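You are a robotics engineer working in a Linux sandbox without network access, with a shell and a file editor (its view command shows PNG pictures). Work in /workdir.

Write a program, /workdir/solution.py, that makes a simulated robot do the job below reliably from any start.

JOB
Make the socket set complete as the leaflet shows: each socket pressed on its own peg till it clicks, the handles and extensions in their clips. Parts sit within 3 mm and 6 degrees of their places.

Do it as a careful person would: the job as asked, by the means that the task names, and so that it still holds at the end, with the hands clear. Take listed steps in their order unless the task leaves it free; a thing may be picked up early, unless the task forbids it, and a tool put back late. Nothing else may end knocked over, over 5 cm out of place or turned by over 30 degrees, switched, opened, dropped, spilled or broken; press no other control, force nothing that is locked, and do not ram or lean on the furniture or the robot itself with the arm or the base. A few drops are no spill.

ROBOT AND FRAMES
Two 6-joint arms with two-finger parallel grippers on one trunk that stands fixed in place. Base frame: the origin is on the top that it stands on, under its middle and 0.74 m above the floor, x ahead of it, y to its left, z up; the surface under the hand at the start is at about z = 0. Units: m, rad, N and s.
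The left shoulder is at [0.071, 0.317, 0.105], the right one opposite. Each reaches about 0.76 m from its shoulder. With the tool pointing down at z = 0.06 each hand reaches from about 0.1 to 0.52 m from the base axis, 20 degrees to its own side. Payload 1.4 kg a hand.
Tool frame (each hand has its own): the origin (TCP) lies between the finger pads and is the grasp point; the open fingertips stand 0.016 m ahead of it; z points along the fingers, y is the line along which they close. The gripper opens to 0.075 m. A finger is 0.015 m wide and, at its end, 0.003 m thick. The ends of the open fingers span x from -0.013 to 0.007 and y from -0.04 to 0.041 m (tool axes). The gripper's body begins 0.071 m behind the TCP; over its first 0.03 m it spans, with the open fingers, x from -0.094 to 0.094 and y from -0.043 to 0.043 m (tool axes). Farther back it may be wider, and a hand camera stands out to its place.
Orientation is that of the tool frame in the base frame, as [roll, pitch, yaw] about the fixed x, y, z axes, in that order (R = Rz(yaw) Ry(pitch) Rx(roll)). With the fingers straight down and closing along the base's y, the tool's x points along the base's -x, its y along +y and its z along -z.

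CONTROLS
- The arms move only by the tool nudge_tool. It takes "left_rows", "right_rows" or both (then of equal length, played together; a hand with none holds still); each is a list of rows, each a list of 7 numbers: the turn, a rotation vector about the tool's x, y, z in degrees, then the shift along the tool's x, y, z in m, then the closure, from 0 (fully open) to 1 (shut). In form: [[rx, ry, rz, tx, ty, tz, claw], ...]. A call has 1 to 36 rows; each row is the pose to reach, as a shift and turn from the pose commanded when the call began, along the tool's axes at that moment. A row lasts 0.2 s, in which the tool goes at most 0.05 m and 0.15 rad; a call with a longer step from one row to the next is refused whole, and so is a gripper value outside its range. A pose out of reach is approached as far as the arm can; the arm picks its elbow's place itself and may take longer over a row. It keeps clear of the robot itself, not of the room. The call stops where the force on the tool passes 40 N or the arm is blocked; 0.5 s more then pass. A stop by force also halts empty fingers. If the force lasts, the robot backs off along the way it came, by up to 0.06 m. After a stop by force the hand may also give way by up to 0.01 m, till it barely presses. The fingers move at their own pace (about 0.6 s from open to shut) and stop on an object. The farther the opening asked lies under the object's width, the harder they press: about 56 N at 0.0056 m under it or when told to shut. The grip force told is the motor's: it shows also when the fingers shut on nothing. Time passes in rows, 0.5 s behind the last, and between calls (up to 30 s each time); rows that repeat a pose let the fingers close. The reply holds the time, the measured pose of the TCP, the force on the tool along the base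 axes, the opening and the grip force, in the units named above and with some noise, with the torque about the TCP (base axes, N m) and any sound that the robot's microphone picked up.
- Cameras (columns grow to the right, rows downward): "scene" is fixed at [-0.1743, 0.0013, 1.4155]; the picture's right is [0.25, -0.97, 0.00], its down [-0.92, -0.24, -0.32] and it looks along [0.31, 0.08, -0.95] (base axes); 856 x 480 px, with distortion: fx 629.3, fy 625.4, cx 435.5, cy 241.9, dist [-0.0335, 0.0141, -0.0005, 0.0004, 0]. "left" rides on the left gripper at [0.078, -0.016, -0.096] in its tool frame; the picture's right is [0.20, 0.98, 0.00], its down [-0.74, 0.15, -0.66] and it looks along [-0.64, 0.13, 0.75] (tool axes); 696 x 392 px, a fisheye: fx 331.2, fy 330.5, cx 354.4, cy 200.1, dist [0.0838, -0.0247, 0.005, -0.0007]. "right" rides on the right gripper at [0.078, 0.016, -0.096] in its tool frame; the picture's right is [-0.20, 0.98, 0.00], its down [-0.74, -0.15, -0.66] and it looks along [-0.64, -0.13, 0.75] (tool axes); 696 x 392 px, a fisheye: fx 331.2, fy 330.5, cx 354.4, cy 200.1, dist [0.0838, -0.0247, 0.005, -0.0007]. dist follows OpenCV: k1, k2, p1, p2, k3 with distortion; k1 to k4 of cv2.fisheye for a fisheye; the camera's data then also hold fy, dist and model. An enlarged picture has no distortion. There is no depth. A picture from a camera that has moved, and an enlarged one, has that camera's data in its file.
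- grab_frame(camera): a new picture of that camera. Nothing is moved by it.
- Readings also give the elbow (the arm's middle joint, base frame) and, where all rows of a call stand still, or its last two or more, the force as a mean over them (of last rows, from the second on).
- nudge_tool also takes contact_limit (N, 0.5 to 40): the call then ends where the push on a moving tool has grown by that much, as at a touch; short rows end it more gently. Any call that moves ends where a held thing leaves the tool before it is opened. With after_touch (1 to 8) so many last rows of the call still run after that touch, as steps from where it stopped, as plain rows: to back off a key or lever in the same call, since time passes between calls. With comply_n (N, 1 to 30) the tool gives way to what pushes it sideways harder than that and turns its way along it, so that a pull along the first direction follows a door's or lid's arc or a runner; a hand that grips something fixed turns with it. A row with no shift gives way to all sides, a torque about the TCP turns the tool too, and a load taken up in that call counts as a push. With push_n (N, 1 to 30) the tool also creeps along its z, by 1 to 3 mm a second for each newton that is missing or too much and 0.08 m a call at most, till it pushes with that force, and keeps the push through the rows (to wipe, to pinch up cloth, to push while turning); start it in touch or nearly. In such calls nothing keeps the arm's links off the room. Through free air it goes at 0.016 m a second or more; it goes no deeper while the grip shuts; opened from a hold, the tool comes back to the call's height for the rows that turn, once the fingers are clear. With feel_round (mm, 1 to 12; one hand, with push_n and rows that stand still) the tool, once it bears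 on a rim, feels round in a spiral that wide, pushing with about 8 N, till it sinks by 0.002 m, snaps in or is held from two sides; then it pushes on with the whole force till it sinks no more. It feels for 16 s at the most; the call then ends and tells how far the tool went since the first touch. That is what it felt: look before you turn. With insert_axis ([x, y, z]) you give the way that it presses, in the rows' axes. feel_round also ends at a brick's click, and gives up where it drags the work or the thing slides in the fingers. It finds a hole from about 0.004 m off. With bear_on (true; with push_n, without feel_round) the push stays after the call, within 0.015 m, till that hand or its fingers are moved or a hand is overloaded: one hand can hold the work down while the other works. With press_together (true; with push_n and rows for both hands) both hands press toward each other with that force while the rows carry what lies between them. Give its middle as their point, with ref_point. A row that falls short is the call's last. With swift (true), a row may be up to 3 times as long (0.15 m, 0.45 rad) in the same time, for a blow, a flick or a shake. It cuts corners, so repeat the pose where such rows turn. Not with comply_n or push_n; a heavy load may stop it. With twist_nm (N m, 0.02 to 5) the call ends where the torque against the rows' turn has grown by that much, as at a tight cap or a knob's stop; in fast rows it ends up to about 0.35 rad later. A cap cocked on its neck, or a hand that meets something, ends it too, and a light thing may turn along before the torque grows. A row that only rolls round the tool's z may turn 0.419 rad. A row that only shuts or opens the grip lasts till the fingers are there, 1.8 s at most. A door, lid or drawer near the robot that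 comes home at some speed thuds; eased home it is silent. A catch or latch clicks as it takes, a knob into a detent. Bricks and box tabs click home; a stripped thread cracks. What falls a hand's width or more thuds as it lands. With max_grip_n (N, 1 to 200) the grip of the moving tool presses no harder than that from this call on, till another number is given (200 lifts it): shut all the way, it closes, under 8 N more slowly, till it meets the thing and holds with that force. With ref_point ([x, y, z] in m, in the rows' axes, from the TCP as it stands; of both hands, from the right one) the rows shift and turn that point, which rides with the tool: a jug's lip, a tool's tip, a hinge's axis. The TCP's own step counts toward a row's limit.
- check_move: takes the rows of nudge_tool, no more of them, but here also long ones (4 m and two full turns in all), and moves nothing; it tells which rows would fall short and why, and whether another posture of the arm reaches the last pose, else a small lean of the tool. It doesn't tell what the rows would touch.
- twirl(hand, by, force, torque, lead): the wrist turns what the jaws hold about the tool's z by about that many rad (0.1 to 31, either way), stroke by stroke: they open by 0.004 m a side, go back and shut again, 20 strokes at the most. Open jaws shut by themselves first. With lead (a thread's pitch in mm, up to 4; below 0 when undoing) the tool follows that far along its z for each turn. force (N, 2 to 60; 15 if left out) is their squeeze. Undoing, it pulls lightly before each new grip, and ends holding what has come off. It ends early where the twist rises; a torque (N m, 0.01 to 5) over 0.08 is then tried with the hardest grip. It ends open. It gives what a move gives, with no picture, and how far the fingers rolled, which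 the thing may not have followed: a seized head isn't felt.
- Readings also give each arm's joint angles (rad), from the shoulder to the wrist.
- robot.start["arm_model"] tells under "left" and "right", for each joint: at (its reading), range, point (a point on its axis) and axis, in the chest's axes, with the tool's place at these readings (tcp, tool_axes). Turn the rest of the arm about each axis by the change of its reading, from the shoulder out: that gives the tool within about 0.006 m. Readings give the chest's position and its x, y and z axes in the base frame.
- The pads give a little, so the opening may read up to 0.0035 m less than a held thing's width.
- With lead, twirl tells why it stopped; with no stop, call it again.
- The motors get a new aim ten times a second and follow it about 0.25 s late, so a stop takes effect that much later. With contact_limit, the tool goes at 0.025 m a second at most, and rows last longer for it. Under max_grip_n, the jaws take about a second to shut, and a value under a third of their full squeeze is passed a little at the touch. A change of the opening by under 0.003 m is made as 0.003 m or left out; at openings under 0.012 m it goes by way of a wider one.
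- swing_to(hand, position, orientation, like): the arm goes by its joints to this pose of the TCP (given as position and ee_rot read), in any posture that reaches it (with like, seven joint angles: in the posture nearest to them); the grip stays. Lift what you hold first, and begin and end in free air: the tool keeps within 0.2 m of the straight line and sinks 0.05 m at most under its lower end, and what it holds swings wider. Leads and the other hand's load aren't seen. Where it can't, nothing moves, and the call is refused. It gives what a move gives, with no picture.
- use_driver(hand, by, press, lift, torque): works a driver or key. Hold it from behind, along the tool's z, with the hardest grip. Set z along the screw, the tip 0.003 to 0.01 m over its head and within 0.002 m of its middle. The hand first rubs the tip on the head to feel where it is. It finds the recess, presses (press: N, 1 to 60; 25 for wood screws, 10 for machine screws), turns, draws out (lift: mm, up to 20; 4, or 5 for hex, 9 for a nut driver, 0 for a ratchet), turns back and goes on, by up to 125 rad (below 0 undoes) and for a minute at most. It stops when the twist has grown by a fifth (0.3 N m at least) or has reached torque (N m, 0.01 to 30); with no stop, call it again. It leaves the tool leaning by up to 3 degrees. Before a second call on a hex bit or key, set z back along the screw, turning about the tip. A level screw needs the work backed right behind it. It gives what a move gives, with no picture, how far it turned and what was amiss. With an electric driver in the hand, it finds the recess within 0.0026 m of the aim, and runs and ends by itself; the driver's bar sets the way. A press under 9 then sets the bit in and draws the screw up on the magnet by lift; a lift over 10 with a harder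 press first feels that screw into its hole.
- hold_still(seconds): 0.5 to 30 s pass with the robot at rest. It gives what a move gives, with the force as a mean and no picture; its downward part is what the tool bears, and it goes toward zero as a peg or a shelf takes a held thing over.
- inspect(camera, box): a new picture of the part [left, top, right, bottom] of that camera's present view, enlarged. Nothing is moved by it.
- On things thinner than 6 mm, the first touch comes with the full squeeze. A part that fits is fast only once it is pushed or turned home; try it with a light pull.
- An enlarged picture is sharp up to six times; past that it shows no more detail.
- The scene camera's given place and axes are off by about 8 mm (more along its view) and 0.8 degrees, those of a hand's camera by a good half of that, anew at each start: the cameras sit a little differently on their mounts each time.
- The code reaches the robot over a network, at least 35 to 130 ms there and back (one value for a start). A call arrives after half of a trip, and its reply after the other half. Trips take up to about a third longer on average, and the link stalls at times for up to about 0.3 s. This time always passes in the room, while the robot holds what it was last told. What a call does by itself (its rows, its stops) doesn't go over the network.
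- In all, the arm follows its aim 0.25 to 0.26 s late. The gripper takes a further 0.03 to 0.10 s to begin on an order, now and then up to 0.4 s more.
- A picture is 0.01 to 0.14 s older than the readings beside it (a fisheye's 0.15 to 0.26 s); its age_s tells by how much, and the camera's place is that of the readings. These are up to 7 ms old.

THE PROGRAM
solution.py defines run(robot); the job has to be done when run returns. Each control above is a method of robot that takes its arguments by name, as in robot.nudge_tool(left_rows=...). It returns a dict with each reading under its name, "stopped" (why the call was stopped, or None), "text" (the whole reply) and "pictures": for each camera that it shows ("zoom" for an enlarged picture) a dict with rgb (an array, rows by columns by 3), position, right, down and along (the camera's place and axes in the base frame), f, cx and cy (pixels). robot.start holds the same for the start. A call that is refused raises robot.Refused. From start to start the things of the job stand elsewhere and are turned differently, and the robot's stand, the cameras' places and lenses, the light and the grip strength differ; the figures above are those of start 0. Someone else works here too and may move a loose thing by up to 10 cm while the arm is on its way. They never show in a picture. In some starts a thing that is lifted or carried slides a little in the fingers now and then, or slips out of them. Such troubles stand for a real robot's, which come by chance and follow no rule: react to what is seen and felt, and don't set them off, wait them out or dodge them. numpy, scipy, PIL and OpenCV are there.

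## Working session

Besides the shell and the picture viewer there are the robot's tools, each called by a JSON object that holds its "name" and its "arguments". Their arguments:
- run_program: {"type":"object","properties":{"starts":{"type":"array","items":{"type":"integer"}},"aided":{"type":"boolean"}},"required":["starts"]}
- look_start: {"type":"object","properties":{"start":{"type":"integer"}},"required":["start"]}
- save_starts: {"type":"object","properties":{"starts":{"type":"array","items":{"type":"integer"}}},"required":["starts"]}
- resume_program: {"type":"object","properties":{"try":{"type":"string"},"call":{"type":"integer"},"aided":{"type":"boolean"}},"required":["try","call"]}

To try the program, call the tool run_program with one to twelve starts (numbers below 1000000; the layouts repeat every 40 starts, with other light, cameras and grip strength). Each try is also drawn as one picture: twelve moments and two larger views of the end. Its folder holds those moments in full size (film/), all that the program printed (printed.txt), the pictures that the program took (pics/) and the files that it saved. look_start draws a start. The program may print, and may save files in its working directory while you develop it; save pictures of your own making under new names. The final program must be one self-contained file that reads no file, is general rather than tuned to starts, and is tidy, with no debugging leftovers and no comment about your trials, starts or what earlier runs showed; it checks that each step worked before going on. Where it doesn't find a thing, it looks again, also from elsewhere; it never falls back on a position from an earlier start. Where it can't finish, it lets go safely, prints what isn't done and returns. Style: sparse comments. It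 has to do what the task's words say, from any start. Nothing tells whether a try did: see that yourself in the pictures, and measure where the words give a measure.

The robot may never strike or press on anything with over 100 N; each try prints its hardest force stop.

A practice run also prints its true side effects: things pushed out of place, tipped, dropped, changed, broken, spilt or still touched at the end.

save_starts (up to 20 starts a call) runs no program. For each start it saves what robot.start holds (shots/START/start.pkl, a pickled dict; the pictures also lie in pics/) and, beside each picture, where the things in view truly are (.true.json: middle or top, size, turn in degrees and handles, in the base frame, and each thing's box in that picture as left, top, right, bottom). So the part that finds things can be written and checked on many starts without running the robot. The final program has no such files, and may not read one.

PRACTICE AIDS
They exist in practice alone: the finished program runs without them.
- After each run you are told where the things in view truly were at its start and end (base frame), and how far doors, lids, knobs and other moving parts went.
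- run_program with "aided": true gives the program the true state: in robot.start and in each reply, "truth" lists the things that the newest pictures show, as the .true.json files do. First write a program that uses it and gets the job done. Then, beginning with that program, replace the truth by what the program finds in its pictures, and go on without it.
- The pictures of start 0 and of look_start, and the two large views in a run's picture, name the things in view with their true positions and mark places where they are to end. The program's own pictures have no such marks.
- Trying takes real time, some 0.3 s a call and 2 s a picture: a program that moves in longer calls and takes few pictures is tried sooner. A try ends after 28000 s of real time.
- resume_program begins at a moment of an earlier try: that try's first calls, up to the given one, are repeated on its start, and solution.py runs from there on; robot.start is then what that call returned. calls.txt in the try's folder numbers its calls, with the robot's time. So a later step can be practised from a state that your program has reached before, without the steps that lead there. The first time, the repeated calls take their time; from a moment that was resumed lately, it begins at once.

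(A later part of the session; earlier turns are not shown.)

```bash
cd /workdir && cat src/h_look.py src/g_plan.py
```

```text
# ---------------------------------------------------------------- looking around

def levelled(pose, eye):
    """The pose, swung about the eye that saw it until it lies flat, and set on the table."""
    pose = shift(eye) @ turn(np.cross(pose[:3, 2], Z)) @ shift(-eye) @ pose
    return shift(pose[:3, 3] * [1, 1, 0]) @ about(Z, np.arctan2(pose[1, 0], pose[0, 0]))


class Lookout:
    """Chooses views, keeps the arms calibrated and finds things."""

    def __init__(self, robot):
        self.robot = robot
        self.arms = [Arm(robot, 'left'), Arm(robot, 'right')]
        self.world = World(self.arms)
        self.rng = np.random.default_rng(0)

    def travel(self, arm, goal, opening=None):
        opening = arm.opening if opening is None else opening
        for other in self.arms:
            if other is not arm and abs(other.joints - other.parking).max() > 0.1:
                other.swing(self.world.route(other, other.parking, other.opening, self.rng))
                other.aim_known = False
        if not arm.aim_known:
            arm.resync()
        arm.swing(self.world.route(arm, goal, opening, self.rng), opening)

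    def get_clear(self, arm):
        """Lifts a hand that has been stopped, step by step along the freest of the ways that lead up."""
        for _ in range(6):
            pose = arm.pose
            if pose[2, 3] > 0.07 and self.world.slack(arm, arm.joints[None], arm.opening)[0] > 6 * MM:
                return
            ways = unit(np.vstack([Z, Z + self.rng.normal(0, 0.8, (80, 3))]))
            ways = ways[arm.reaches(shift(0.025 * ways) @ pose, 0.0)]
            if len(ways):
                room = sum(self.world.slack(arm, arm.joints_for(shift(step * ways) @ pose), arm.opening).clip(max=0.01)
                           for step in (0.008, 0.025))
                with suppress(Trouble):
                    arm.line(shift(0.025 * ways[np.argmax(room + 0.03 * ways[:, 2])]) @ pose, learn=False)

    def draw_in(self):
        for arm in self.arms:
            arm.resync(rise=0.01)
            goal = arm.parking
            arm.swing([np.r_[arm.joints[0], goal[1:5], arm.joints[5]], goal], opening=5 * MM)

    def view_choices(self, arm, points, count=2500):
        """Random joint poses, and how well each of them shows each point."""
        r, bearing, z, yaw, tilt = self.rng.uniform([0.11, -1.9, 0.115, -1.8, -0.15], [0.45, 1.9, 0.19, 1.8, 0.5], (count, 5)).T
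        places = arm.base[:3, 3] * [1, 1, 0] + np.c_[r * np.cos(bearing), r * np.sin(bearing), z]
        tools = downward(places, bearing + yaw, tilt) @ about(X, self.rng.normal(0, 0.1, count))
        tools = tools[arm.reaches(tools, 0.08) & (places[:, 0] > 0.09)]
        tools = tools[self.world.slack(arm, arm.joints_for(tools), 5 * MM, wary=True) > 0.02]
        local = apply(inv(tools @ arm.mount), points)
        rays = at(tools, arm.mount[:3, 3])[:, None] - points
        distance, slant = norm(rays, axis=-1), np.arccos(unit(rays)[..., 2])
        pixels = arm.lens.image_of(local)
        tip = arm.lens.image_of(at(inv(arm.mount), Z * 0.016))
        behind_fingers = pixels[..., 1] > tip[1] - 25 + 0.5 * np.maximum(abs(pixels[..., 0] - tip[0]) - 30, 0)
        visible = arm.lens.inside(pixels, 18) & ~behind_fingers & ~self.world.hidden(at(tools, arm.mount[:3, 3]), points)
        quality = visible * np.clip((0.42 - distance) / 0.17, 0, 1)
        return arm.joints_for(tools), quality * np.clip(np.minimum(slant - 0.2, 1.1 - slant) / 0.2, 0, 1)

    def tour(self, arm, stops):
        """Visits the joint poses, nearest first, and yields a picture from each."""
        stops = list(stops)
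        while stops:
            stop = stops.pop(np.argmin([norm((q - arm.joints) * [2, 1, 1, 1, 1, 1]) for q in stops]))
            try:
                self.travel(arm, stop, 5 * MM)
            except Trouble as trouble:
                note('TOUR', str(trouble))
                for stopped in self.arms:
                    self.get_clear(stopped)
                continue
            yield arm.look()

    def mark_others(self, part, views):
        """Strikes the holder, the leaflet and the other parts from the views' backdrops."""
        world = self.world
        solids = [solid for other in world.parts if other is not part and other.pose is not None for _, solid in part_solids(other, other.pose)]
        solids += tiles(world.holder, -HOLDER_HALF, HOLDER_HALF, [0, RIM_TOP])
        solids += tiles(world.leaflet @ about(X, LEAFLET_LEAN), LEAFLET_SIZE * [-0.5, 0], LEAFLET_SIZE * [0.5, 0.5], [0])
        for view in views:
            view.backdrop = np.where(silhouette(view, solids, 2), -1, view.codes)

    def fit_holder(self, arm, view, start, loose):
        poses = {part: view.tool @ arm.hold if part is arm.held else part.pose for part in self.world.parts}
        solids = [solid for part, pose in poses.items() if pose is not None for _, solid in part_solids(part, pose)]
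        spread, reaches = ((0.03, 0.1), (20, 12, 8, 5, 3, 2, 2)) if loose else ((0.003, 0.012), (8, 5, 3, 2))
        fit = fit_edges(view, lambda T: holder_edges(self.world.parts, at(inv(T), view.eye)), start, view.tool,
                        np.repeat(spread, 3), reaches, silhouette(view, solids, 3) | (view.codes < 0))
        note('   holder', loose, fit.inliers, fit.share, (inv(view.tool) @ fit.pose @ inv(start) @ view.tool)[:3, 3] / MM)
        return fit if fit.inliers > (200 if loose else 60) and fit.share > 0.45 else None

    def sight_holder(self, arm, view, search=False):
        """Corrects the view's pose by the holder's print, and the arm's calibration with it."""
        world = self.world
        start = search_holder(view, world.parts, world.holder, 0.07, 10 * DEG) if search else world.holder
        fit = self.fit_holder(arm, view, start, search)
        if fit is None:
            return False
        view.pose = world.holder @ inv(fit.pose) @ view.pose
        view.tool = view.pose @ inv(arm.mount)
        arm.calibrate(view.joints, view.pose, fit.information)
        return True

    def follow_holder(self, arm, view):
        """Sights the holder in a view that must show it, and takes its place anew if it has been moved."""
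        world = self.world
        if self.sight_holder(arm, view):
            return
        fit = self.fit_holder(arm, view, search_holder(view, world.parts, world.holder, 0.11, 15 * DEG), loose=True)
        if fit:
            note('MOVED', (levelled(fit.pose, view.eye) - world.holder)[:3, 3] / MM)
            world.holder = levelled(fit.pose, view.eye)
            for part in world.parts:
                if part.seated:
                    part.pose = world.home(part)
            self.sight_holder(arm, view)

    def find_holder(self):
        """Turns each hand towards the table's middle, and takes the holder's place from the better view of it."""
        world = self.world
        for swing in (0.7, 1.05, 0.3):
            found = []
            for arm in self.arms:
                arm.swing([arm.parking - np.eye(6)[0] * arm.side * swing])
                view = arm.look()
                arm.swing([arm.parking])
                guess = search_holder(view, world.parts, shift(X * 0.3) @ about(Z, -np.pi / 2), 0.36, 20 * DEG)
                fit = self.fit_holder(arm, view, guess, loose=True)
                if fit:
                    found.append((fit.inliers, levelled(fit.pose, view.eye)))
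            if found:
                world.holder = max(found, key=lambda item: item[0])[1]
                world.table_middle = world.holder[:3, 3]
                return
        raise Trouble('the holder is not to be found')

    def calibrate(self, arm, count=10):
        """Sights the holder from postures that differ widely, and gives the views."""
        spots = apply(self.world.holder, grid(np.linspace(-0.16, 0.16, 7), np.linspace(-0.085, 0.085, 4), [0]))
        views = []
        for batch in (1, 2, count - 3, 3, 3):
            if len(arm.sightings) > count - 3:
                break
            joints, quality = self.view_choices(arm, spots)
            shown = quality.mean(1)
            keep = shown > (0.55 if batch > 1 else 0.8) * shown.max()
            joints, shown = joints[keep], shown[keep]
            taken = [q for q, _, _ in arm.sightings]
            stops = []
            for _ in range(batch):
                novelty = np.min([norm((joints - q) * [1, 1.5, 1.5, 2, 2, 0.8], axis=1) for q in taken + stops] or [shown], 0)
                stops.append(joints[novelty.argmax()])
            for view in self.tour(arm, stops):
                views.append(view)
                if not self.sight_holder(arm, view, search=len(arm.sightings) < 4):
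                    self.sight_holder(arm, view, search=True)
        if len(arm.sightings) < count / 2:
            raise Trouble(f'the {arm.hand} hand cannot make out the holder')
        return views

    def scan(self, spots, sides=2.0):
        """Takes views that together show each spot from more than one side."""
        cells = np.unique(np.round(spots / 0.03), axis=0) * 0.03 + Z * 0.02
        need = np.full(len(cells), sides)
        views = []
        for arm in sorted(self.arms, key=lambda a: -abs(a.joints - a.parking).max()):
            own = cells[:, 1] * arm.side > -0.05
            if need[own].sum() < 3:
                continue
            joints, quality = self.view_choices(arm, cells)
            stops = []
            while len(joints):
                gain = np.minimum(quality, need)[:, own].sum(1)
                best = gain.argmax()
                if gain[best] < min(6, 0.12 * len(cells)):
                    break
                stops.append(joints[best])
                need = np.maximum(need - quality[best], 0)
                quality[norm(joints - joints[best], axis=1) < 0.5] = 0
            for view in self.tour(arm, stops):
                self.sight_holder(arm, view)
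                views.append(view)
        return views

    def survey(self):
        """Finds the holder, the leaflet and the parts."""
        world = self.world
        self.draw_in()
        self.find_holder()
        views = [view for arm in self.arms for view in self.calibrate(arm)]
        world.leaflet = search_leaflet(views, world.holder)
        spots = world.free(world.spots())
        views += self.scan(spots[(abs(spots[:, :2] - [0.295, world.table_middle[1]]) < [0.255, 0.54]).all(1)])
        for arm in self.arms:
            arm.gain = white_balance([view for view in views if view.arm is arm], world.holder)
        views = [view.arm.place_view(view) for view in views]
        for part in sorted(world.parts, key=lambda p: (-p.length, -p.radius)):
            self.identify(part, views, spots)

    def identify(self, part, views, spots):
        """Whether the part rests on one of the spots in its ordinary way."""
        self.mark_others(part, views)
        spots = self.world.free(spots)
        score, pose = locate(part, views, spots) if len(spots) else (0, None)
        note('  identify', part.name, score * 10)
        if score > 0.45:
            part.pose, part.stray = pose, False
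        return score > 0.45

    def find(self, part):
        """Looks for a part in widening circles, and more closely at what may be it."""
        world, views, finds = self.world, [], []
        for radius in (0.12, 0.25, 2.0):
            spots = world.spots(part.last_seen, radius + part.length / 3)
            views += self.scan(spots)
            score, pose = seek(world, part, views, spots, self.rng)
            if score > 0.1:
                spots = world.spots(at(pose, Z * part.length / 2), 0.02 + part.length / 2)
                views += self.scan(spots, 3.0)
                finds.append((*seek(world, part, views, spots, self.rng), spots))
                if finds[-1][0] > 0.22:
                    break
        score, pose, spots = max(finds, key=lambda item: item[0], default=(0, None, None))
        if score < 0.12:
            return False
        if not (rests_as_usual(part, pose) and self.identify(part, views, spots)):
            part.pose, part.stray = stray_pose(part, pose), True
        elif isinstance(part, Ratchet):
            part.roll = drive_roll(part, views)
            part.stray = part.toppled
            note('  roll', part.roll / DEG)
        compare(self, part, part.pose)
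        return True

# ---------------------------------------------------------------- grasps

TIP = 16 * MM
HOVER = 40 * MM
TAKING_SPARE, LEAVING_SPARE = 13 * MM, 7 * MM
TIGHT = -10  # merits below this are of grasps that may brush something
HOVER_EYE = np.array([0.078, 0, -0.136])


def raised(T, height):
    return shift(np.multiply.outer(height, Z)) @ T


def hovering(arm, T, height=HOVER):
    """The tool's pose so high above T. Fingers that point at the arm's own foot also draw back from it."""
    back = -T[..., :3, 2] * [1, 1, 0]
    inward = (back * unit((T - arm.base)[..., :3, 3] * [1, 1, 0])).sum(-1, keepdims=True)
    return shift(np.asarray(height)[..., None] * (Z + back * np.clip((inward - 0.42) / 0.1, 0, 1))) @ T


@dataclass
class Grasp:
    hold: np.ndarray  # the part's pose in the tool's frame
    width: float
    cost: float


def crosswise(along, flip, tilt, roll, beyond):
    """The hand's pose across a tool, with the fingertips so far beyond its axis."""
    return (about(Z, roll) @ shift(Z * along) @ about(Y, -np.pi / 2) @ about(Z, flip)
            @ shift(Z * beyond) @ about(Y, -tilt) @ shift(-Z * TIP))


def tool_grasps(part, rolls, anywhere=False):
    """Grasps across a tool at its usual grips, from which the camera sees its borders, or anywhere near its balance."""
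    grips = np.r_[part.grips, part.balance + np.arange(-40, 41, 10) * MM] if anywhere else part.grips
    grips = [z for z in grips if any(z0 + 5 * MM < z < z1 - 5 * MM and colour for z0, z1, _, colour in part.sections)]
    found = []
    for along, flip, tilt, roll, depth in grid(grips, [0, np.pi], np.array([0, 15, 28]) * DEG, np.multiply(rolls, DEG), [5.5 * MM, 11 * MM]):
        radius = part.radius_at(along)
        beyond = min(at(part.rest, Z * along)[2] - 6 * MM * tilt - abs(roll) * (radius + 6 * MM) - 0.5 * MM, depth)
        tool = crosswise(along, flip, tilt, roll, beyond)
        sights = unit(apply(inv(tool), [Z * corners[0, 0] for _, corners in part.borders]) - HOVER_EYE)
        steepness = ((1 - (sights @ tool[2, :3]) ** 2) ** 2 * (sights[:, 0] < -0.2)).max()
        cost = 100 * abs(along - part.balance) if anywhere else 5 * (1 - steepness)
        found.append(Grasp(inv(tool), 2 * radius, 12 * abs(roll) + 3 * abs(tilt - 10 * DEG) + (depth < 6 * MM) + cost))
    return found


def socket_grasps(part, leans):
    """Grasps at the given angles between the fingers and the way from the socket's top to its foot."""
    narrow = part.top_radius < part.sections[0][2] and not part.deep
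    found = []
    for lean in np.multiply(leans, DEG):
        if abs(np.sin(lean)) > 0.85:
            places = [10 * MM] if narrow else np.arange(max(part.balance, 30 * MM) - 10 * MM * part.deep, part.length - 7 * MM, 10 * MM)
            offsets = [(along, 0, depth, 300 * (8 * MM - depth)) for along, depth in grid(places, [4 * MM, 8 * MM])]
        else:
            along = 12 * MM if abs(lean) > 2 else part.length - (13 if narrow else 17) * MM
            offsets = [(along, -6 * MM * min(np.sin(lean), 0), 0, 4 * abs(np.arctan(np.tan(lean)) - 15 * DEG))]
        for along, aside, depth, cost in offsets:
            tool = shift(Z * along) @ about(Y, np.pi - lean) @ shift([aside, 0, depth - TIP])
            found.append(Grasp(inv(tool), 2 * part.radius_at(along), cost))
    return found


def present_stance(part, anyhow=False):
    """The part's present way of resting on the table, and the grasps for moving it so."""
    if isinstance(part, Tool):
        return part.rest, tool_grasps(part, [0, -12, 12, -30, 30], True) if anyhow or part.stray else tool_grasps(part, [0, -12, 12])
    if not part.toppled:
        return part.rest, socket_grasps(part, [-45, -36, -24, -12, 0, 10, 20, 30, 40])
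    if part.pose[2, 2] < -0.7:
        return part.upside_down, socket_grasps(part, [-170, -160, 170])
    return part.on_its_side, socket_grasps(part, [-140, -115, -90, -65, -45, 45, 65, 90, 115, 140])


def next_stance(part):
    """The way of resting that rights a toppled part by one step, and the grasps for turning it so."""
    if isinstance(part, Ratchet):
        way = np.sign(part.roll)
        return raised(part.rest, 9 * MM) @ about(Z, -way * 78 * DEG), tool_grasps(part, way * np.array([30, 36]))
    leans = np.array([-56, -50, -44, -38, -25, 25, 38, 44, 50, 56])
    if part.pose[2, 2] < -0.7:
        return part.on_its_side, socket_grasps(part, np.sign(leans) * 180 - leans)
    edge = shift(X * part.sections[0][2])
    return edge @ about(Y, 0.45 * np.arctan2(edge[0, 3], part.balance)) @ inv(edge), socket_grasps(part, leans)


def approaches(world, arm, part, pose, grasps, seating=False):
    """For each grasp, the merit and the pose of the best tool pose for the part at this place."""
    spare = LEAVING_SPARE if seating else TAKING_SPARE
    spins = np.arange(36 if isinstance(part, Socket) else 1) * 10 * DEG
    tools = (pose @ about(Z, spins))[None] @ inv(np.array([grasp.hold for grasp in grasps]))[:, None]
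    merits = np.full(tools.shape[:2], -np.inf)
    possible = (tools[..., 2, 2] < -0.5) & arm.reaches(raised(tools, -4 * MM)) & arm.reaches(hovering(arm, tools))
    widths = np.array([grasp.width for grasp in grasps])
    for width in set(widths[possible.any(1)]):
        chosen = possible & (widths == width)[:, None]
        q = arm.joints_for(hovering(arm, tools[chosen], [[0], [0.012], [0.025], [HOVER]]))
        slack = world.slack(arm, q.reshape(-1, 6), width + spare, without=[part]).reshape(4, -1).min(0)
        slack = np.minimum(slack, world.slack(arm, q[0], width - 2 * MM, without=[part]))
        if seating:
            pressing = q[0] + arm.yielding(q[0], at(inv(tools[chosen]), at(pose, Z * part.datum)), -18 * Z)
            slack = np.minimum(slack, guard_slack(arm, pressing, width, np.zeros((0, 4))))
        strain = (2 * abs(q[0, :, 4]) + 0.7 * q[0, :, 5] ** 2 + 10 * np.maximum(0.2 - joint_room(q).min(0), 0))
        merit = 6 + np.minimum(slack, 9 * MM) / MM - strain
        merits[chosen] = np.select([slack > 1.5 * MM, slack > -4.5 * MM], [merit, 2 * (slack / MM + TIGHT) + merit], -np.inf)
    best = merits.argmax(1)
    return merits[np.arange(len(best)), best], tools[np.arange(len(best)), best]


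def options(world, part, pose, grasps, seating=False):
    return {arm: approaches(world, arm, part, pose, grasps, seating) for arm in world.arms}


@dataclass
class Leg:
    """One carry of a part by one arm."""
    merit: float = -np.inf
    part: Part = None
    arm: Arm = None
    grasp: Grasp = None
    source: np.ndarray = None
    target: np.ndarray = None
    rest: np.ndarray = None  # the part's pose at the end, if that is not its home


def best_of(legs):
    return max([Leg(), *legs], key=lambda leg: leg.merit)


def best_leg(part, grasps, sources, targets, rest=None):
    legs = []
    for arm in sources:
        merits = np.minimum(sources[arm][0], targets[arm][0]) - [grasp.cost for grasp in grasps]
        k = merits.argmax()
        legs.append(Leg(merits[k], part, arm, grasps[k], sources[arm][1][k], targets[arm][1][k], rest))
    return best_of(legs)


def resting_places(world, part, stance, rng, count):
    """Free poses on the table where the part can be set down for a new grip."""
    x, y, yaw = rng.uniform([0.13, -0.45, -np.pi], [0.45, 0.45, np.pi], (1500, 3)).T
    poses = shift(np.c_[x, y + world.table_middle[1], 0 * x]) @ about(Z, yaw) @ shift(
        -at(stance, Z * part.length / 2) * [1, 1, 0]) @ stance
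    axis = apply(poses, np.outer(np.linspace(0, part.length, 6), Z))
    things = world.fixtures() + world.obstacles([part])[1:]
    room = np.min([thing.distance(axis).min(1) for thing in things], 0) - part.radius
    reach = np.array([norm(axis.mean(1) - arm.base[:3, 3], axis=1) for arm in world.arms])
    ends = [part.pose, world.home(part)][:1 + (not part.toppled)]
    needed = np.argmin([norm(at(T, Z * part.length / 2) - [arm.base[:3, 3] for arm in world.arms], axis=1) for T in ends], 1)
    awkward = abs(reach[needed] - 0.32).max(0) + np.maximum(0.06 - room, 0) * 2 + 0.04 * rng.random(len(x))
    awkward += 0.1 * norm(axis.mean(1) - world.holder[:3, 3], axis=1)
    return poses[room > 0.02][np.argsort(awkward[room > 0.02])[:count]]


def plan_shift(world, part, rng, worth, to_beat=-np.inf):
    """The best carry to a free place on the table; worth tells how good a place is to go on from."""
    for anyhow in (False, True):
        stance, grasps = present_stance(part, anyhow)
        sources = options(world, part, part.pose, grasps)
        best, limit = Leg(), best_leg(part, grasps, sources, sources).merit
        if limit > 0:
            break
    if limit > to_beat:
        for tried, pose in enumerate(resting_places(world, part, stance, rng, 40)):
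            leg = best_leg(part, grasps, sources, options(world, part, pose, grasps), pose)
            if leg.merit > best.merit:
                leg.merit = min(leg.merit, worth(pose))
                best = best_of([best, leg])
            if best.merit > min(limit, 10) - 0.25 * tried:
                break
    return best if best.merit > to_beat else Leg()


def plan_leg(world, part, rng, whim, good_enough):
    """The next carry: of the part to its goal, else to a better place to go on from, else of a neighbour out of its way."""
    if part.stray:
        stance, grasps = next_stance(part) if part.toppled else present_stance(part)
        goals = [(pose, options(world, part, pose, grasps)) for pose in resting_places(world, part, stance, rng, 24)]
    else:
        grasps = present_stance(part)[1]
        goals = [(None, options(world, part, world.home(part), grasps, seating=True))]
    for grasp in grasps:
        grasp.cost += whim * rng.random()

    def onward(pose):
        sources = options(world, part, pose, grasps)
        return best_of(best_leg(part, grasps, sources, targets, rest) for rest, targets in goals)

    best = onward(part.pose)
    if best.merit < good_enough:
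        best = best_of([best, plan_shift(world, part, rng, lambda pose: onward(pose).merit, best.merit + 3)])
    for neighbour in world.neighbours(part, 0.07):
        if best.merit < TIGHT:
            best = best_of([best, plan_shift(world, neighbour, rng, lambda pose: 100 * norm(pose[:3, 3] - part.middle), TIGHT)])
    return best
```

```bash
cd /workdir && cat src/e_arm.py src/f_world.py
```

```text
# ---------------------------------------------------------------- an arm

FULL_OPENING = 75 * MM


class Arm:
    """Moves one arm in true poses, making up for its friction and for the errors of its readings."""
    FRICTION = np.array([9, 15, 16, 12, 12, 13]) * 1e-3
    STIFFNESS = np.array([80, 80, 80, 10, 10, 10])
    PLAY = np.array([3.2, 1.4, 1.1, 2.6, 3.6, 6.2]) * 1e-3
    # Spread of the errors: twist of the base, joint offsets, twist of the camera's mount.
    SPREAD = np.array([25, 25, 8, 20, 20, 25, 5, 20, 20, 70, 30, 60, 2, 2, 7, 6, 6, 6]) * 1e-3
    REPEATABILITY = np.array([0.5, 0.5, 0.5, 2.7, 2.7, 2.7]) * 1e-3

    def __init__(self, robot, hand):
        self.robot, self.hand, self.reply = robot, hand, robot.start
        self.side = 1 if hand == 'left' else -1
        model = robot.start['arm_model'][hand]
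        self.read_base = shift(np.add([*model['point'][0][:2], model['point'][1][2]], robot.start['chest position']))
        self.read_mount = inv(self.read_pose()) @ camera_pose(robot.start['pictures'][hand])
        self.lens = View(robot.start['pictures'][hand])
        self.gain = np.ones(3, np.float32)
        self.errors = np.zeros(len(self.SPREAD))
        self.sightings = []
        self.refused = []
        self.aim, self.aim_known = self.joints, False
        self.edges = np.array([-self.FRICTION, self.FRICTION])
        self.opening = FULL_OPENING
        self.held = None
        self.hold = None
        self.width = 0.0
        self.sounds = ''

    def reading(self, name):
        return self.reply[f'{self.hand}_{name}']

    def read_pose(self):
        T = shift(self.reading('position'))
        T[:3, :3] = Rotation.from_euler('xyz', self.reading('ee_rot')).as_matrix()
        return T

    @property
    def joints(self):
        return inverse(inv(self.read_base) @ self.read_pose())

    @property
    def base(self):
        return self.read_base @ untwist(self.errors[:6])

    @property
    def mount(self):
        return self.read_mount @ untwist(self.errors[12:])

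    @property
    def pose(self):
        return self.pose_for(self.with_play(self.joints))

    @property
    def parking(self):
        return inverse(downward([0.16, 0, 0.05], 0, 0.06)) - self.errors[6:12]

    @property
    def clicked(self):
        return 'snap' in self.sounds or 'click' in self.sounds

    def with_play(self, q):
        return q + self.PLAY * np.tanh((q - self.aim) / 0.003)

    def pose_for(self, q):
        return self.base @ forward(q + self.errors[6:12])

    def joints_for(self, T):
        return inverse(inv(self.base) @ T) - self.errors[6:12]

    def reaches(self, T, room=0.05):
        q = self.joints_for(T)
        return np.minimum(joint_room(q), joint_room(q + self.errors[6:12])) > room

    # -- seeing

    def look(self, box=None):
        if box is None:
            view = View(self.robot.grab_frame(camera=self.hand)['pictures'][self.hand])
        else:
            view = View(self.robot.inspect(camera=self.hand, box=[int(b) for b in box])['pictures']['zoom'])
        view.joints = self.with_play(inverse(inv(self.read_base) @ view.read_pose @ inv(self.read_mount)))
        view.arm, view.opening = self, self.reading('gripper_width')
        return self.place_view(view)

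    def place_view(self, view):
        view.tool = self.pose_for(view.joints)
        view.pose = view.tool @ self.mount
        view.gain = self.gain
        view.codes = view.backdrop = np.where(hand_cover(view), np.int32(-1), colour_codes(view.smooth(0.6)))
        return view

    def calibrate(self, q, camera, information):
        """Adds a measured camera pose and fits the arm's errors to all of them."""
        covariance = inv(information + np.eye(6)) + np.diag(self.REPEATABILITY ** 2)
        self.sightings.append((q, camera, np.linalg.cholesky(inv(covariance)).T))
        joints, cameras, weights = map(np.array, zip(*self.sightings))

        def misses(e):
            tools = self.read_base @ untwist(e[:6]) @ forward(joints + e[6:12])
            miss = twist(inv(tools) @ cameras @ inv(self.read_mount @ untwist(e[12:])))
            return np.r_[(weights @ miss[..., None]).ravel(), e / self.SPREAD]

        self.errors = least_squares(misses, self.errors, loss='huber', f_scale=2.5, x_scale=self.SPREAD).x

    # -- moving

    def command(self, control, **arguments):
        try:
            self.reply = getattr(self.robot, control)(**arguments)
        except self.robot.Refused as refusal:
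            raise Trouble(f'the {self.hand} arm refused a move: {refusal}') from None
        self.sounds += ''.join(line for line in self.reply['text'].splitlines() if 'heard' in line)
        if self.held and self.reading('gripper_width') < self.width - 4 * MM or 'left the tool' in (self.reply['stopped'] or ''):
            self.aim, self.aim_known = self.joints, False
            part, self.held = self.held, None
            if part:
                part.pose = self.pose @ self.hold
                part.lose()
            raise Trouble(f'something slipped out of the {self.hand} hand')

    def resync(self, rise=0.0):
        """Commands an absolute pose, for when the commanded pose is not known."""
        T = shift(Z * rise) @ self.read_pose()
        self.command('swing_to', hand=self.hand, position=T[:3, 3].tolist(), like=self.reading('joint angles'),
                     orientation=Rotation.from_matrix(T[:3, :3]).as_euler('xyz').tolist())
        self.aim, self.aim_known = inverse(inv(self.read_base) @ T), not self.reply['stopped']

    def send(self, aims, opening=None):
        """Plays joint aims as rows, split so that no row and no call is too long."""
        self.opening = self.opening if opening is None else opening
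        rows = [self.aim]
        for aim in np.clip(aims, LOWEST + 0.002, HIGHEST - 0.002):
            step = twist(inv(forward(rows[-1])) @ forward(aim))
            count = int(max(norm(step[:3]) / 0.04, norm(step[3:]) / 0.125)) + 1
            rows.extend(np.linspace(rows[-1], aim, count + 1)[1:])
        for first in range(1, len(rows), 36):
            chunk = np.array(rows[first:first + 36])
            moves = twist(inv(forward(self.aim)) @ forward(chunk))
            table = np.c_[moves[:, 3:] / DEG, moves[:, :3], np.full(len(chunk), 1 - self.opening / FULL_OPENING)]
            self.command('nudge_tool', **{f'{self.hand}_rows': table.tolist()})
            self.aim = chunk[-1]
            guarded = "robot's body" in self.reply['text']
            if guarded:
                self.refused.append(chunk[abs(chunk - self.joints).max(1).argmin()])
            if guarded or self.reply['stopped'] or abs(self.joints - self.aim).max() > 0.25:
                self.aim, self.aim_known = self.joints, False
                raise Trouble(f'the {self.hand} arm stopped: {self.reply["stopped"] or "short of its aim"}')

    def yielding(self, q, point, force):
        """How far the joints give way to a force on a point of the tool."""
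        frames = joint_frames(q)
        point = at(frames[-1], point)
        torques = [(frame[..., :3, :3] @ axis * np.cross(point - frame[..., :3, 3], force)).sum(-1) for frame, axis in zip(frames, AXES)]
        return np.stack(torques, -1) / self.STIFFNESS

    def sag(self, q):
        if self.held is None:
            return np.zeros(6)
        return self.yielding(q, at(self.hold, Z * self.held.balance), -Z * self.held.weight)

    def follow(self, path, opening=None, learn=True):
        """Leads each joint by its friction and its load, so that the arm itself passes through the path."""
        aims, rest, lead = [], self.with_play(self.joints), np.zeros(6)
        ahead = self.aim - rest + self.sag(rest)
        for q in path:
            moving = abs(q - rest) > 0.002
            lead = np.where(moving, np.sign(q - rest), lead)
            rest = np.where(moving, q, rest)
            ahead = np.where(lead, np.where(lead > 0, self.edges[1], self.edges[0]) + lead * self.PLAY, ahead)
            aims.append(rest + ahead - self.sag(q))
        self.send(aims + aims[-1:], opening)
        if learn:
            lag = np.clip(rest + lead * self.PLAY - self.joints, -0.02, 0.02)
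            self.edges += 0.5 * lag * np.array([lead < 0, lead > 0])

    def line(self, goal, step=0.015, learn=True):
        """Moves the tool along a straight line."""
        start = self.pose
        move = twist(inv(start) @ goal)
        count = int(max(norm(move[:3]) / step, norm(move[3:]) / 0.08)) + 1
        parts = np.r_[np.arange(1, count), count - 0.3, count] / count
        path = self.joints_for(start @ untwist(np.outer(parts, move)))
        if joint_room(path[-1]) < 0:
            raise Trouble(f'a pose is out of reach for the {self.hand} arm')
        self.follow(path, learn=learn)

    def settle(self, goal, point, tolerance, tries=5):
        """Repeats the move until a point of the tool is near enough to where the goal has it."""
        for _ in range(tries):
            self.line(goal)
            miss = at(self.pose, point) - at(goal, point)
            note('     in', miss / MM)
            if norm(miss * [1, 1, 0.6]) < tolerance:
                break

    def swing(self, waypoints, opening=None):
        """Moves joint by joint through the waypoints."""
        path = [self.joints]
        for q in waypoints:
            span = max(abs(q - path[-1]).max() / 0.08, norm((forward(q) - forward(path[-1]))[:3, 3]) / 0.03)
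            count = int(span) + 1
            path.extend(path[-1] + np.outer(np.r_[np.arange(1, count), count - 0.3, count] / count, q - path[-1]))
        self.follow(path[1:], opening)

    def push(self, point, force):
        """Presses on with a point of the tool from where it stands, by aiming past it."""
        q = self.joints_for(shift(unit(force) * 3 * MM) @ self.pose)
        way = q - self.with_play(self.joints)
        lead = np.where(way > 0, self.edges[1], self.edges[0]) * (abs(way) > 0.002)
        try:
            self.send([q + lead - self.sag(q) + self.yielding(q, point, force)] * 2)
        except Trouble:
            if self.held is None or not self.clicked:
                raise

    def relax(self):
        """Stops pressing on whatever the tool touches, so that the hand stays still when it opens."""
        self.send([self.joints + self.edges.mean(0)] * 2)

    def set_opening(self, opening):
        self.send([self.aim] * 3, opening)


# ---------------------------------------------------------------- clearance and routes

def hand_spheres(opening):
    """The gripper as rows of x, y, z and radius in the tool's frame."""
    rows = []
    for z in (16, 10, 4, -2, -10, -20, -30, -42, -54):
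        back = np.interp(z, [-54, -49, -39, -20, 1, 16], [-97, -80, -60, -40, -20, -6])
        thick = np.interp(z, [-54, -30, -10, 16], [22, 14, 7, 3])
        for x in np.linspace(back, 7, int((7 - back) / (7 if z > -15 else 16)) + 2):
            rows += [(x, side * (opening / 2 / MM + y), z, 0) for side in (-1, 1) for y in (0, thick)]
    rows += [(x, y, -78, 16) for x in np.linspace(-86, 0, 6) for y in np.linspace(-34, 34, 5)]
    rows += [(x, y, -108, 21) for x in (30, 58, 86) for y in (-18, 18)]
    rows += [(-44, 0, z, 32) for z in (-110, -140, -170)]
    return np.array(rows) * MM


def outlines(view, solids):
    """The outlines of convex solids, given by their points, that lie before the camera."""
    return [cv2.convexHull((view.project(points) + 0.5).clip(-5e3, 5e3).astype(np.int32))
            for points in solids if ((points - view.eye) @ view.pose[:3, 2]).min() > 0]


def silhouette(view, solids, grow):
    mask = np.zeros(view.size[::-1], np.uint8)
    for polygon in outlines(view, solids):
        cv2.fillConvexPoly(mask, polygon, 1)
    return cv2.dilate(mask, np.ones((2 * grow + 1,) * 2, np.uint8)) > 0


def hand_cover(view):
    """The pixels of a hand camera's view that its own fingers cover, and the picture's border."""
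    points = hand_spheres(view.opening)[:, :3]
    solids = [points[(side * points[:, 1] > 0) & (points[:, 2] > low) & (points[:, 2] < high)]
              for side in (-1, 1) for low, high in ((-0.021, 0.02), (-0.06, -0.019))]
    solids.append(grid([-0.09, 0.007], np.linspace(-0.045, 0.045, 5), [-0.064, -0.075]))
    mask = silhouette(view, [apply(view.tool, solid) for solid in solids], 4)
    return np.pad(mask[3:-3, 3:-3], 3, constant_values=True)


def cylinder(radius, heights):
    return on_side(range(0, 360, 20), radius, heights)


def part_solids(part, pose):
    """The part as short cylinders, each with its colour."""
    return [(colour, apply(pose, cylinder(r, z))) for z0, z1, r, colour in part.sections
            for ends in [np.linspace(z0, z1, int((z1 - z0) / 0.04) + 2)] for z in zip(ends, ends[1:])]


def tiles(pose, low, high, heights):
    """A flat box in pieces that are small enough to stay convex in a fisheye's picture."""
    counts = np.ceil((high - low) / 0.065)
    size = (high - low) / counts
    return [apply(pose, grid([x, x + size[0]], [y, y + size[1]], heights)) for x, y in low + grid(*map(np.arange, counts)) * size]


def part_surface(part):
    return np.array([(r * np.cos(a), r * np.sin(a), z) for z0, z1, r, _ in part.sections
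                     for z, a in grid(np.linspace(z0, z1, int((z1 - z0) / 0.015) + 2), np.arange(8) * np.pi / 4)])


# Spheres of the links as joint frame, x, y, z and radius.
LINK_SPHERES = ([(1, 0, 0, z, 40) for z in range(120, 240, 36)] + [(2, 0, 0, 0, 64), (2, -48, 0, 0, 54)]
                + [(2, -60, 0, z, 36) for z in range(40, 220, 42)]
                + [(3, 0, 0, 0, 44), (3, 0, 0, 74, 38), (3, -38, 0, 74, 40), (3, -72, 0, 74, 40)])
LINK_RADII = np.array([row[4] for row in LINK_SPHERES]) * MM


def link_centres(arm, q):
    frames = [arm.base @ frame for frame in joint_frames(q + arm.errors[6:12])[:4]]
    return np.stack([at(frames[j], np.array(p) * MM) for j, *p, _ in LINK_SPHERES], -2)


def gaps(points, centres, radii):
    """Distance from each point to the nearest of the spheres."""
    squares = (points ** 2).sum(-1)[..., None] + (centres ** 2).sum(-1)[:, None] - 2 * points @ centres.swapaxes(1, 2)
    return (np.sqrt(np.maximum(squares, 0)) - radii).min(-1)


@dataclass
class Obstacle:
    """A box, or a cylinder about z, given by its middle's pose and half sizes, and the room to leave around it."""
    pose: np.ndarray
    half: np.ndarray
    room: float

    def distance(self, points):
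        local = abs((points - self.pose[:3, 3]) @ self.pose[:3, :3])
        if len(self.half) == 2:
            local = np.stack([np.hypot(local[..., 0], local[..., 1]), local[..., 2]], -1)
        beyond = local - self.half
        return norm(np.maximum(beyond, 0), axis=-1) + np.minimum(beyond.max(-1), 0) - self.room


def part_obstacles(part, pose, room):
    return [Obstacle(pose @ shift(Z * (z0 + z1) / 2), np.array([r, (z1 - z0) / 2]), room)
            for z0, z1, r, _ in part.sections]


def rounded_box(x, z, *sizes):
    return Obstacle(shift([x * MM, 0, z * MM]), np.multiply(sizes[:3], MM), sizes[3] * MM)


def guard_slack(arm, q, opening, load):
    """Room from the hand and its load to the feet and upper arms, as the robot's guard reckons it; the other arm is parked."""
    y = opening / 2 / MM
    half = np.array([(-1, y - 2, -3, 15), (-35, y - 3, -59, 32), (0, y + 16, -55, 14), (-55, 31, -77, 17), (-5, 38, -75, 9), (-47, 6, -177, 32)])
    spheres = np.vstack([np.vstack([half, half * [1, -1, 1, 1], (84, -19 * arm.side, -112, 18), (73, 0, -111, 3)]) * MM, load])
    own = apply(forward(q), spheres[:, :3])
    distances = []
    for points, joints, spare in ((own, q, 5 * MM), (own + Y * 2 * arm.read_base[1, 3], arm.parking, 25 * MM)):
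        turned = apply(inv(joint_frames(joints)[1]), points)
        distances += [rounded_box(-3, -77, 20, 83, 24, 21).distance(points) - spare, rounded_box(-9, 22, 8, 0, 23, 46).distance(turned) - spare,
                      rounded_box(-15, 115, 30, 9, 144, 18).distance(turned) - spare]
    return (distances - spheres[:, 3]).min((0, 2))


TABLE = np.array([[-0.04, -0.6], [0.66, 0.6]])
# The side wall, the back wall and the workbench, as the middles of cubes 2 m wide.
SURROUNDINGS = np.array([[0, -1.61, 0], [1.68, 0, 0], [1.2, 1.65, -0.8]])
PARKED_HAND = np.array([(x, 0, z) for x in (-0.06, 0, 0.06) for z in (-0.02, -0.09)])


class World:
    """What is known to stand where."""

    def __init__(self, arms):
        self.arms = arms
        self.parts = make_parts()
        self.holder = None
        self.table_middle = None
        self.leaflet = None

    def home(self, part):
        return self.holder @ part.home

    @property
    def pole(self):
        return np.mean([(a.base @ inv(a.read_base))[:3, 3] for a in self.arms], 0) * [1, 1, 0]

    @property
    def columns(self):
        return [self.pole] + [arm.base[:3, 3] * [1, 1, 0] for arm in self.arms]

    @property
    def table(self):
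        """The robot's base frame, moved sideways to the middle of the table."""
        stand = shift(self.pole) @ about(Z, np.mean([arm.errors[5] for arm in self.arms]))
        return stand @ shift(Y * at(inv(stand), self.table_middle))

    def fixtures(self):
        """Tall things, which the whole arm has to avoid."""
        foot, width = self.holder @ shift(Y * (HOLDER_HALF[1] - 0.01)), 0.7
        if self.leaflet is not None:
            foot, width = self.leaflet, LEAFLET_SIZE[0]
        sheet = foot @ about(X, LEAFLET_LEAN) @ shift([0, LEAFLET_SIZE[1] / 2, -0.08])
        return [Obstacle(sheet, np.r_[width / 2, LEAFLET_SIZE[1] / 2, 0.08], 0.01),
                Obstacle(shift(self.pole), np.array([0.05, 0.06]), 0.0),
                Obstacle(shift(self.pole) @ about(Y, -0.18), np.array([0.038, 1.0]), 0.0),
                *(Obstacle(pose, np.ones(3), 0.0) for pose in self.table @ shift(SURROUNDINGS))]

    def obstacles(self, without=(), wary=False):
        """Low things, which only the hand can meet. If wary, a part that is missing may stand anywhere."""
        floor = TALLEST * (wary and any(part.pose is None for part in self.parts))
        found = [Obstacle(shift(Z * (floor - 1)), np.ones(3), -4 * MM),
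                 Obstacle(self.holder @ shift(Z * PLATE / 2), np.r_[HOLDER_HALF, PLATE / 2], -2 * MM)]
        for a in self.arms:
            foot = shift(a.base[:3, 3] * [1, 1, 0])
            found += [Obstacle(foot, np.array([0.042, 0.1]), 0.0), Obstacle(foot, np.array([0.037, 0.102, 0.003]), -4 * MM)]
        for part in self.parts:
            if part.pose is not None and part not in without:
                found += part_obstacles(part, part.pose, 0.0 if part.seated else 2 * MM)
            found += [Obstacle(self.holder @ shift(middle), half, 0.0) for middle, half in part.mounts]
        return found

    def slack(self, arm, q, opening, without=(), wary=False):
        """Least distance from the arm at each of the joint poses q to anything else, up to 0.05 m."""
        load = np.pad(apply(arm.hold, part_surface(arm.held)), ((0, 0), (0, 1))) if arm.held else np.zeros((0, 4))
        spheres = np.vstack([hand_spheres(opening), load])
        tools = arm.pose_for(q)
        points, radii = apply(tools, spheres[:, :3]), spheres[:, 3]
        least = np.full(len(q), 0.05)
        fixtures = self.fixtures()
        obstacles = fixtures + self.obstacles([*without, arm.held], wary)
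        for group in (spheres[:, 2] < -0.025, spheres[:, 2] >= -0.025):
            some, sizes = points[:, group], radii[group]
            middles = some.mean(1)
            extent = (norm(some[0] - middles[0], axis=1) + sizes).max()
            for obstacle in obstacles:
                near = obstacle.distance(middles) - extent < least
                if near.any():
                    least[near] = np.minimum(least[near], (obstacle.distance(some[near]) - sizes).min(1))
        links = link_centres(arm, q)
        for fixture in fixtures:
            least = np.minimum(least, (fixture.distance(links) - LINK_RADII).min(1))
        outer = (radii > 0) | (np.arange(len(radii)) % 7 == 0)
        mine, sizes = points[:, outer], radii[outer]
        least = np.minimum(least, guard_slack(arm, q, opening, load))
        other = next(a for a in self.arms if a is not arm)
        theirs = np.vstack([link_centres(other, other.parking), apply(other.pose_for(other.parking), PARKED_HAND)])
        mine, sizes = np.concatenate([mine, links], 1), np.r_[sizes, LINK_RADII]
        least = np.minimum(least, (gaps(mine, theirs[None], 0.065) - sizes).min(1))
        for refused in arm.refused:
            least[abs(q - refused).max(1) < 0.06] = -0.01
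        return least

    def neighbours(self, part, reach):
        """The loose parts within reach of this one, nearest first."""
        surface = apply(part.pose, part_surface(part))
        gap = {other: min(thing.distance(surface).min() for thing in part_obstacles(other, other.pose, 0))
               for other in self.parts if other is not part and other.pose is not None and not other.seated}
        return sorted((other for other in gap if gap[other] < reach), key=gap.get)

    def spots(self, centre=None, radius=2.0):
        """Points of the table in front of the leaflet, within a circle."""
        spots = grid(np.arange(-0.03, 0.66, 0.004), self.table_middle[1] + np.arange(-0.6, 0.6, 0.004), [0])
        spots = spots[(abs(apply(inv(self.leaflet), spots)[:, :2] - [0, 0.09]) > [LEAFLET_SIZE[0] / 2, 0.09]).any(1)]
        return spots if centre is None else spots[norm((spots - centre)[:, :2], axis=1) < radius]

    def free(self, spots):
        """Those of the spots on which nothing is known to stand."""
        free = (abs(apply(inv(self.holder), spots)[:, :2]) > HOLDER_HALF).any(1)
        for part in self.parts:
            if part.pose is not None and not part.seated:
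                for thing in part_obstacles(part, part.pose, 6 * MM):
                    free &= thing.distance(spots + Z * thing.pose[2, 3]) > 0
        return spots[free]

    def hidden(self, eyes, points):
        """Whether the robot's columns or the leaflet lie between each eye and each point."""
        rays = (points - eyes[:, None])[..., :2]
        hidden = np.zeros(rays.shape[:2], bool)
        for column in self.columns:
            to_column = (column - eyes)[:, None, :2]
            share = np.clip((to_column * rays).sum(-1) / (rays * rays).sum(-1), 0, 1)
            hidden |= norm(to_column - share[..., None] * rays, axis=-1) < 0.065
        if self.leaflet is not None:
            to_sheet = inv(self.leaflet @ about(X, LEAFLET_LEAN))
            a, b = apply(to_sheet, eyes)[:, None], apply(to_sheet, points)[None]
            crossing = a + (b - a) * (a[..., 2:] / (a[..., 2:] - b[..., 2:] + 1e-9))
            hidden |= (a[..., 2] * b[..., 2] < 0) & (abs(crossing[..., 0]) < LEAFLET_SIZE[0] / 2)
        return hidden

    def route(self, arm, goal, opening, rng, margin=0.018):
        """Joint waypoints to the goal that keep clear of everything."""
        start = arm.joints

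        def slack(q):
            return self.slack(arm, q, max(opening, arm.width if arm.held else arm.opening), wary=True)

        ends = slack(np.array([start, goal]))

        def clear(a, b):
            q = np.linspace(a, b, int(abs(b - a).max() / 0.06) + 2)
            tools = arm.pose_for(q)[:, :3, 3]
            need = margin
            for end, room in zip((start, goal), ends):
                need = np.minimum(need, room - 0.002 + 0.2 * norm(tools - arm.pose_for(end)[:3, 3], axis=1))
            return bool((slack(q) > need).all())

        if clear(start, goal):
            return [goal]
        for rise in (0.02, 0.04, 0.065, 0.1):
            a, b = (q - np.eye(6)[1] * rise / norm(forward(q)[:2, 3]) for q in (start, goal))
            if min(joint_room(a), joint_room(b)) > 0.03 and clear(a, b) and clear(start, a) and clear(b, goal):
                return [a, b, goal]
        vias = start + np.clip(rng.uniform(-0.3, 1.3, (500, 1)), 0, 1) * (goal - start)
        vias[:, 1:5] += rng.random((500, 1)) * (arm.parking - vias)[:, 1:5]
        vias += rng.normal(0, 1, (500, 6)) * rng.uniform(0.02, 0.4, (500, 1))
        vias = vias[(joint_room(vias) > 0.05) & (abs(vias[:, 1:4].sum(1) - np.pi) < 0.9)]
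        vias = vias[slack(vias) > margin]
        vias = vias[np.argsort(norm(vias - start, axis=1) + norm(vias - goal, axis=1))]
        outward, inward = [], []
        for via in vias:
            first, last = clear(start, via), clear(via, goal)
            if first and last:
                return [via, goal]
            outward += [via] * first
            inward += [via] * last
            pairs = [(via, q) for q in inward[-6:]] * first + [(q, via) for q in outward[-6:]] * last
            for pair in pairs:
                if clear(*pair):
                    return [*pair, goal]
        if margin > 0.008:
            return self.route(arm, goal, opening, rng, 0.6 * margin)
        raise Trouble(f'no clear route for the {arm.hand} arm')
```

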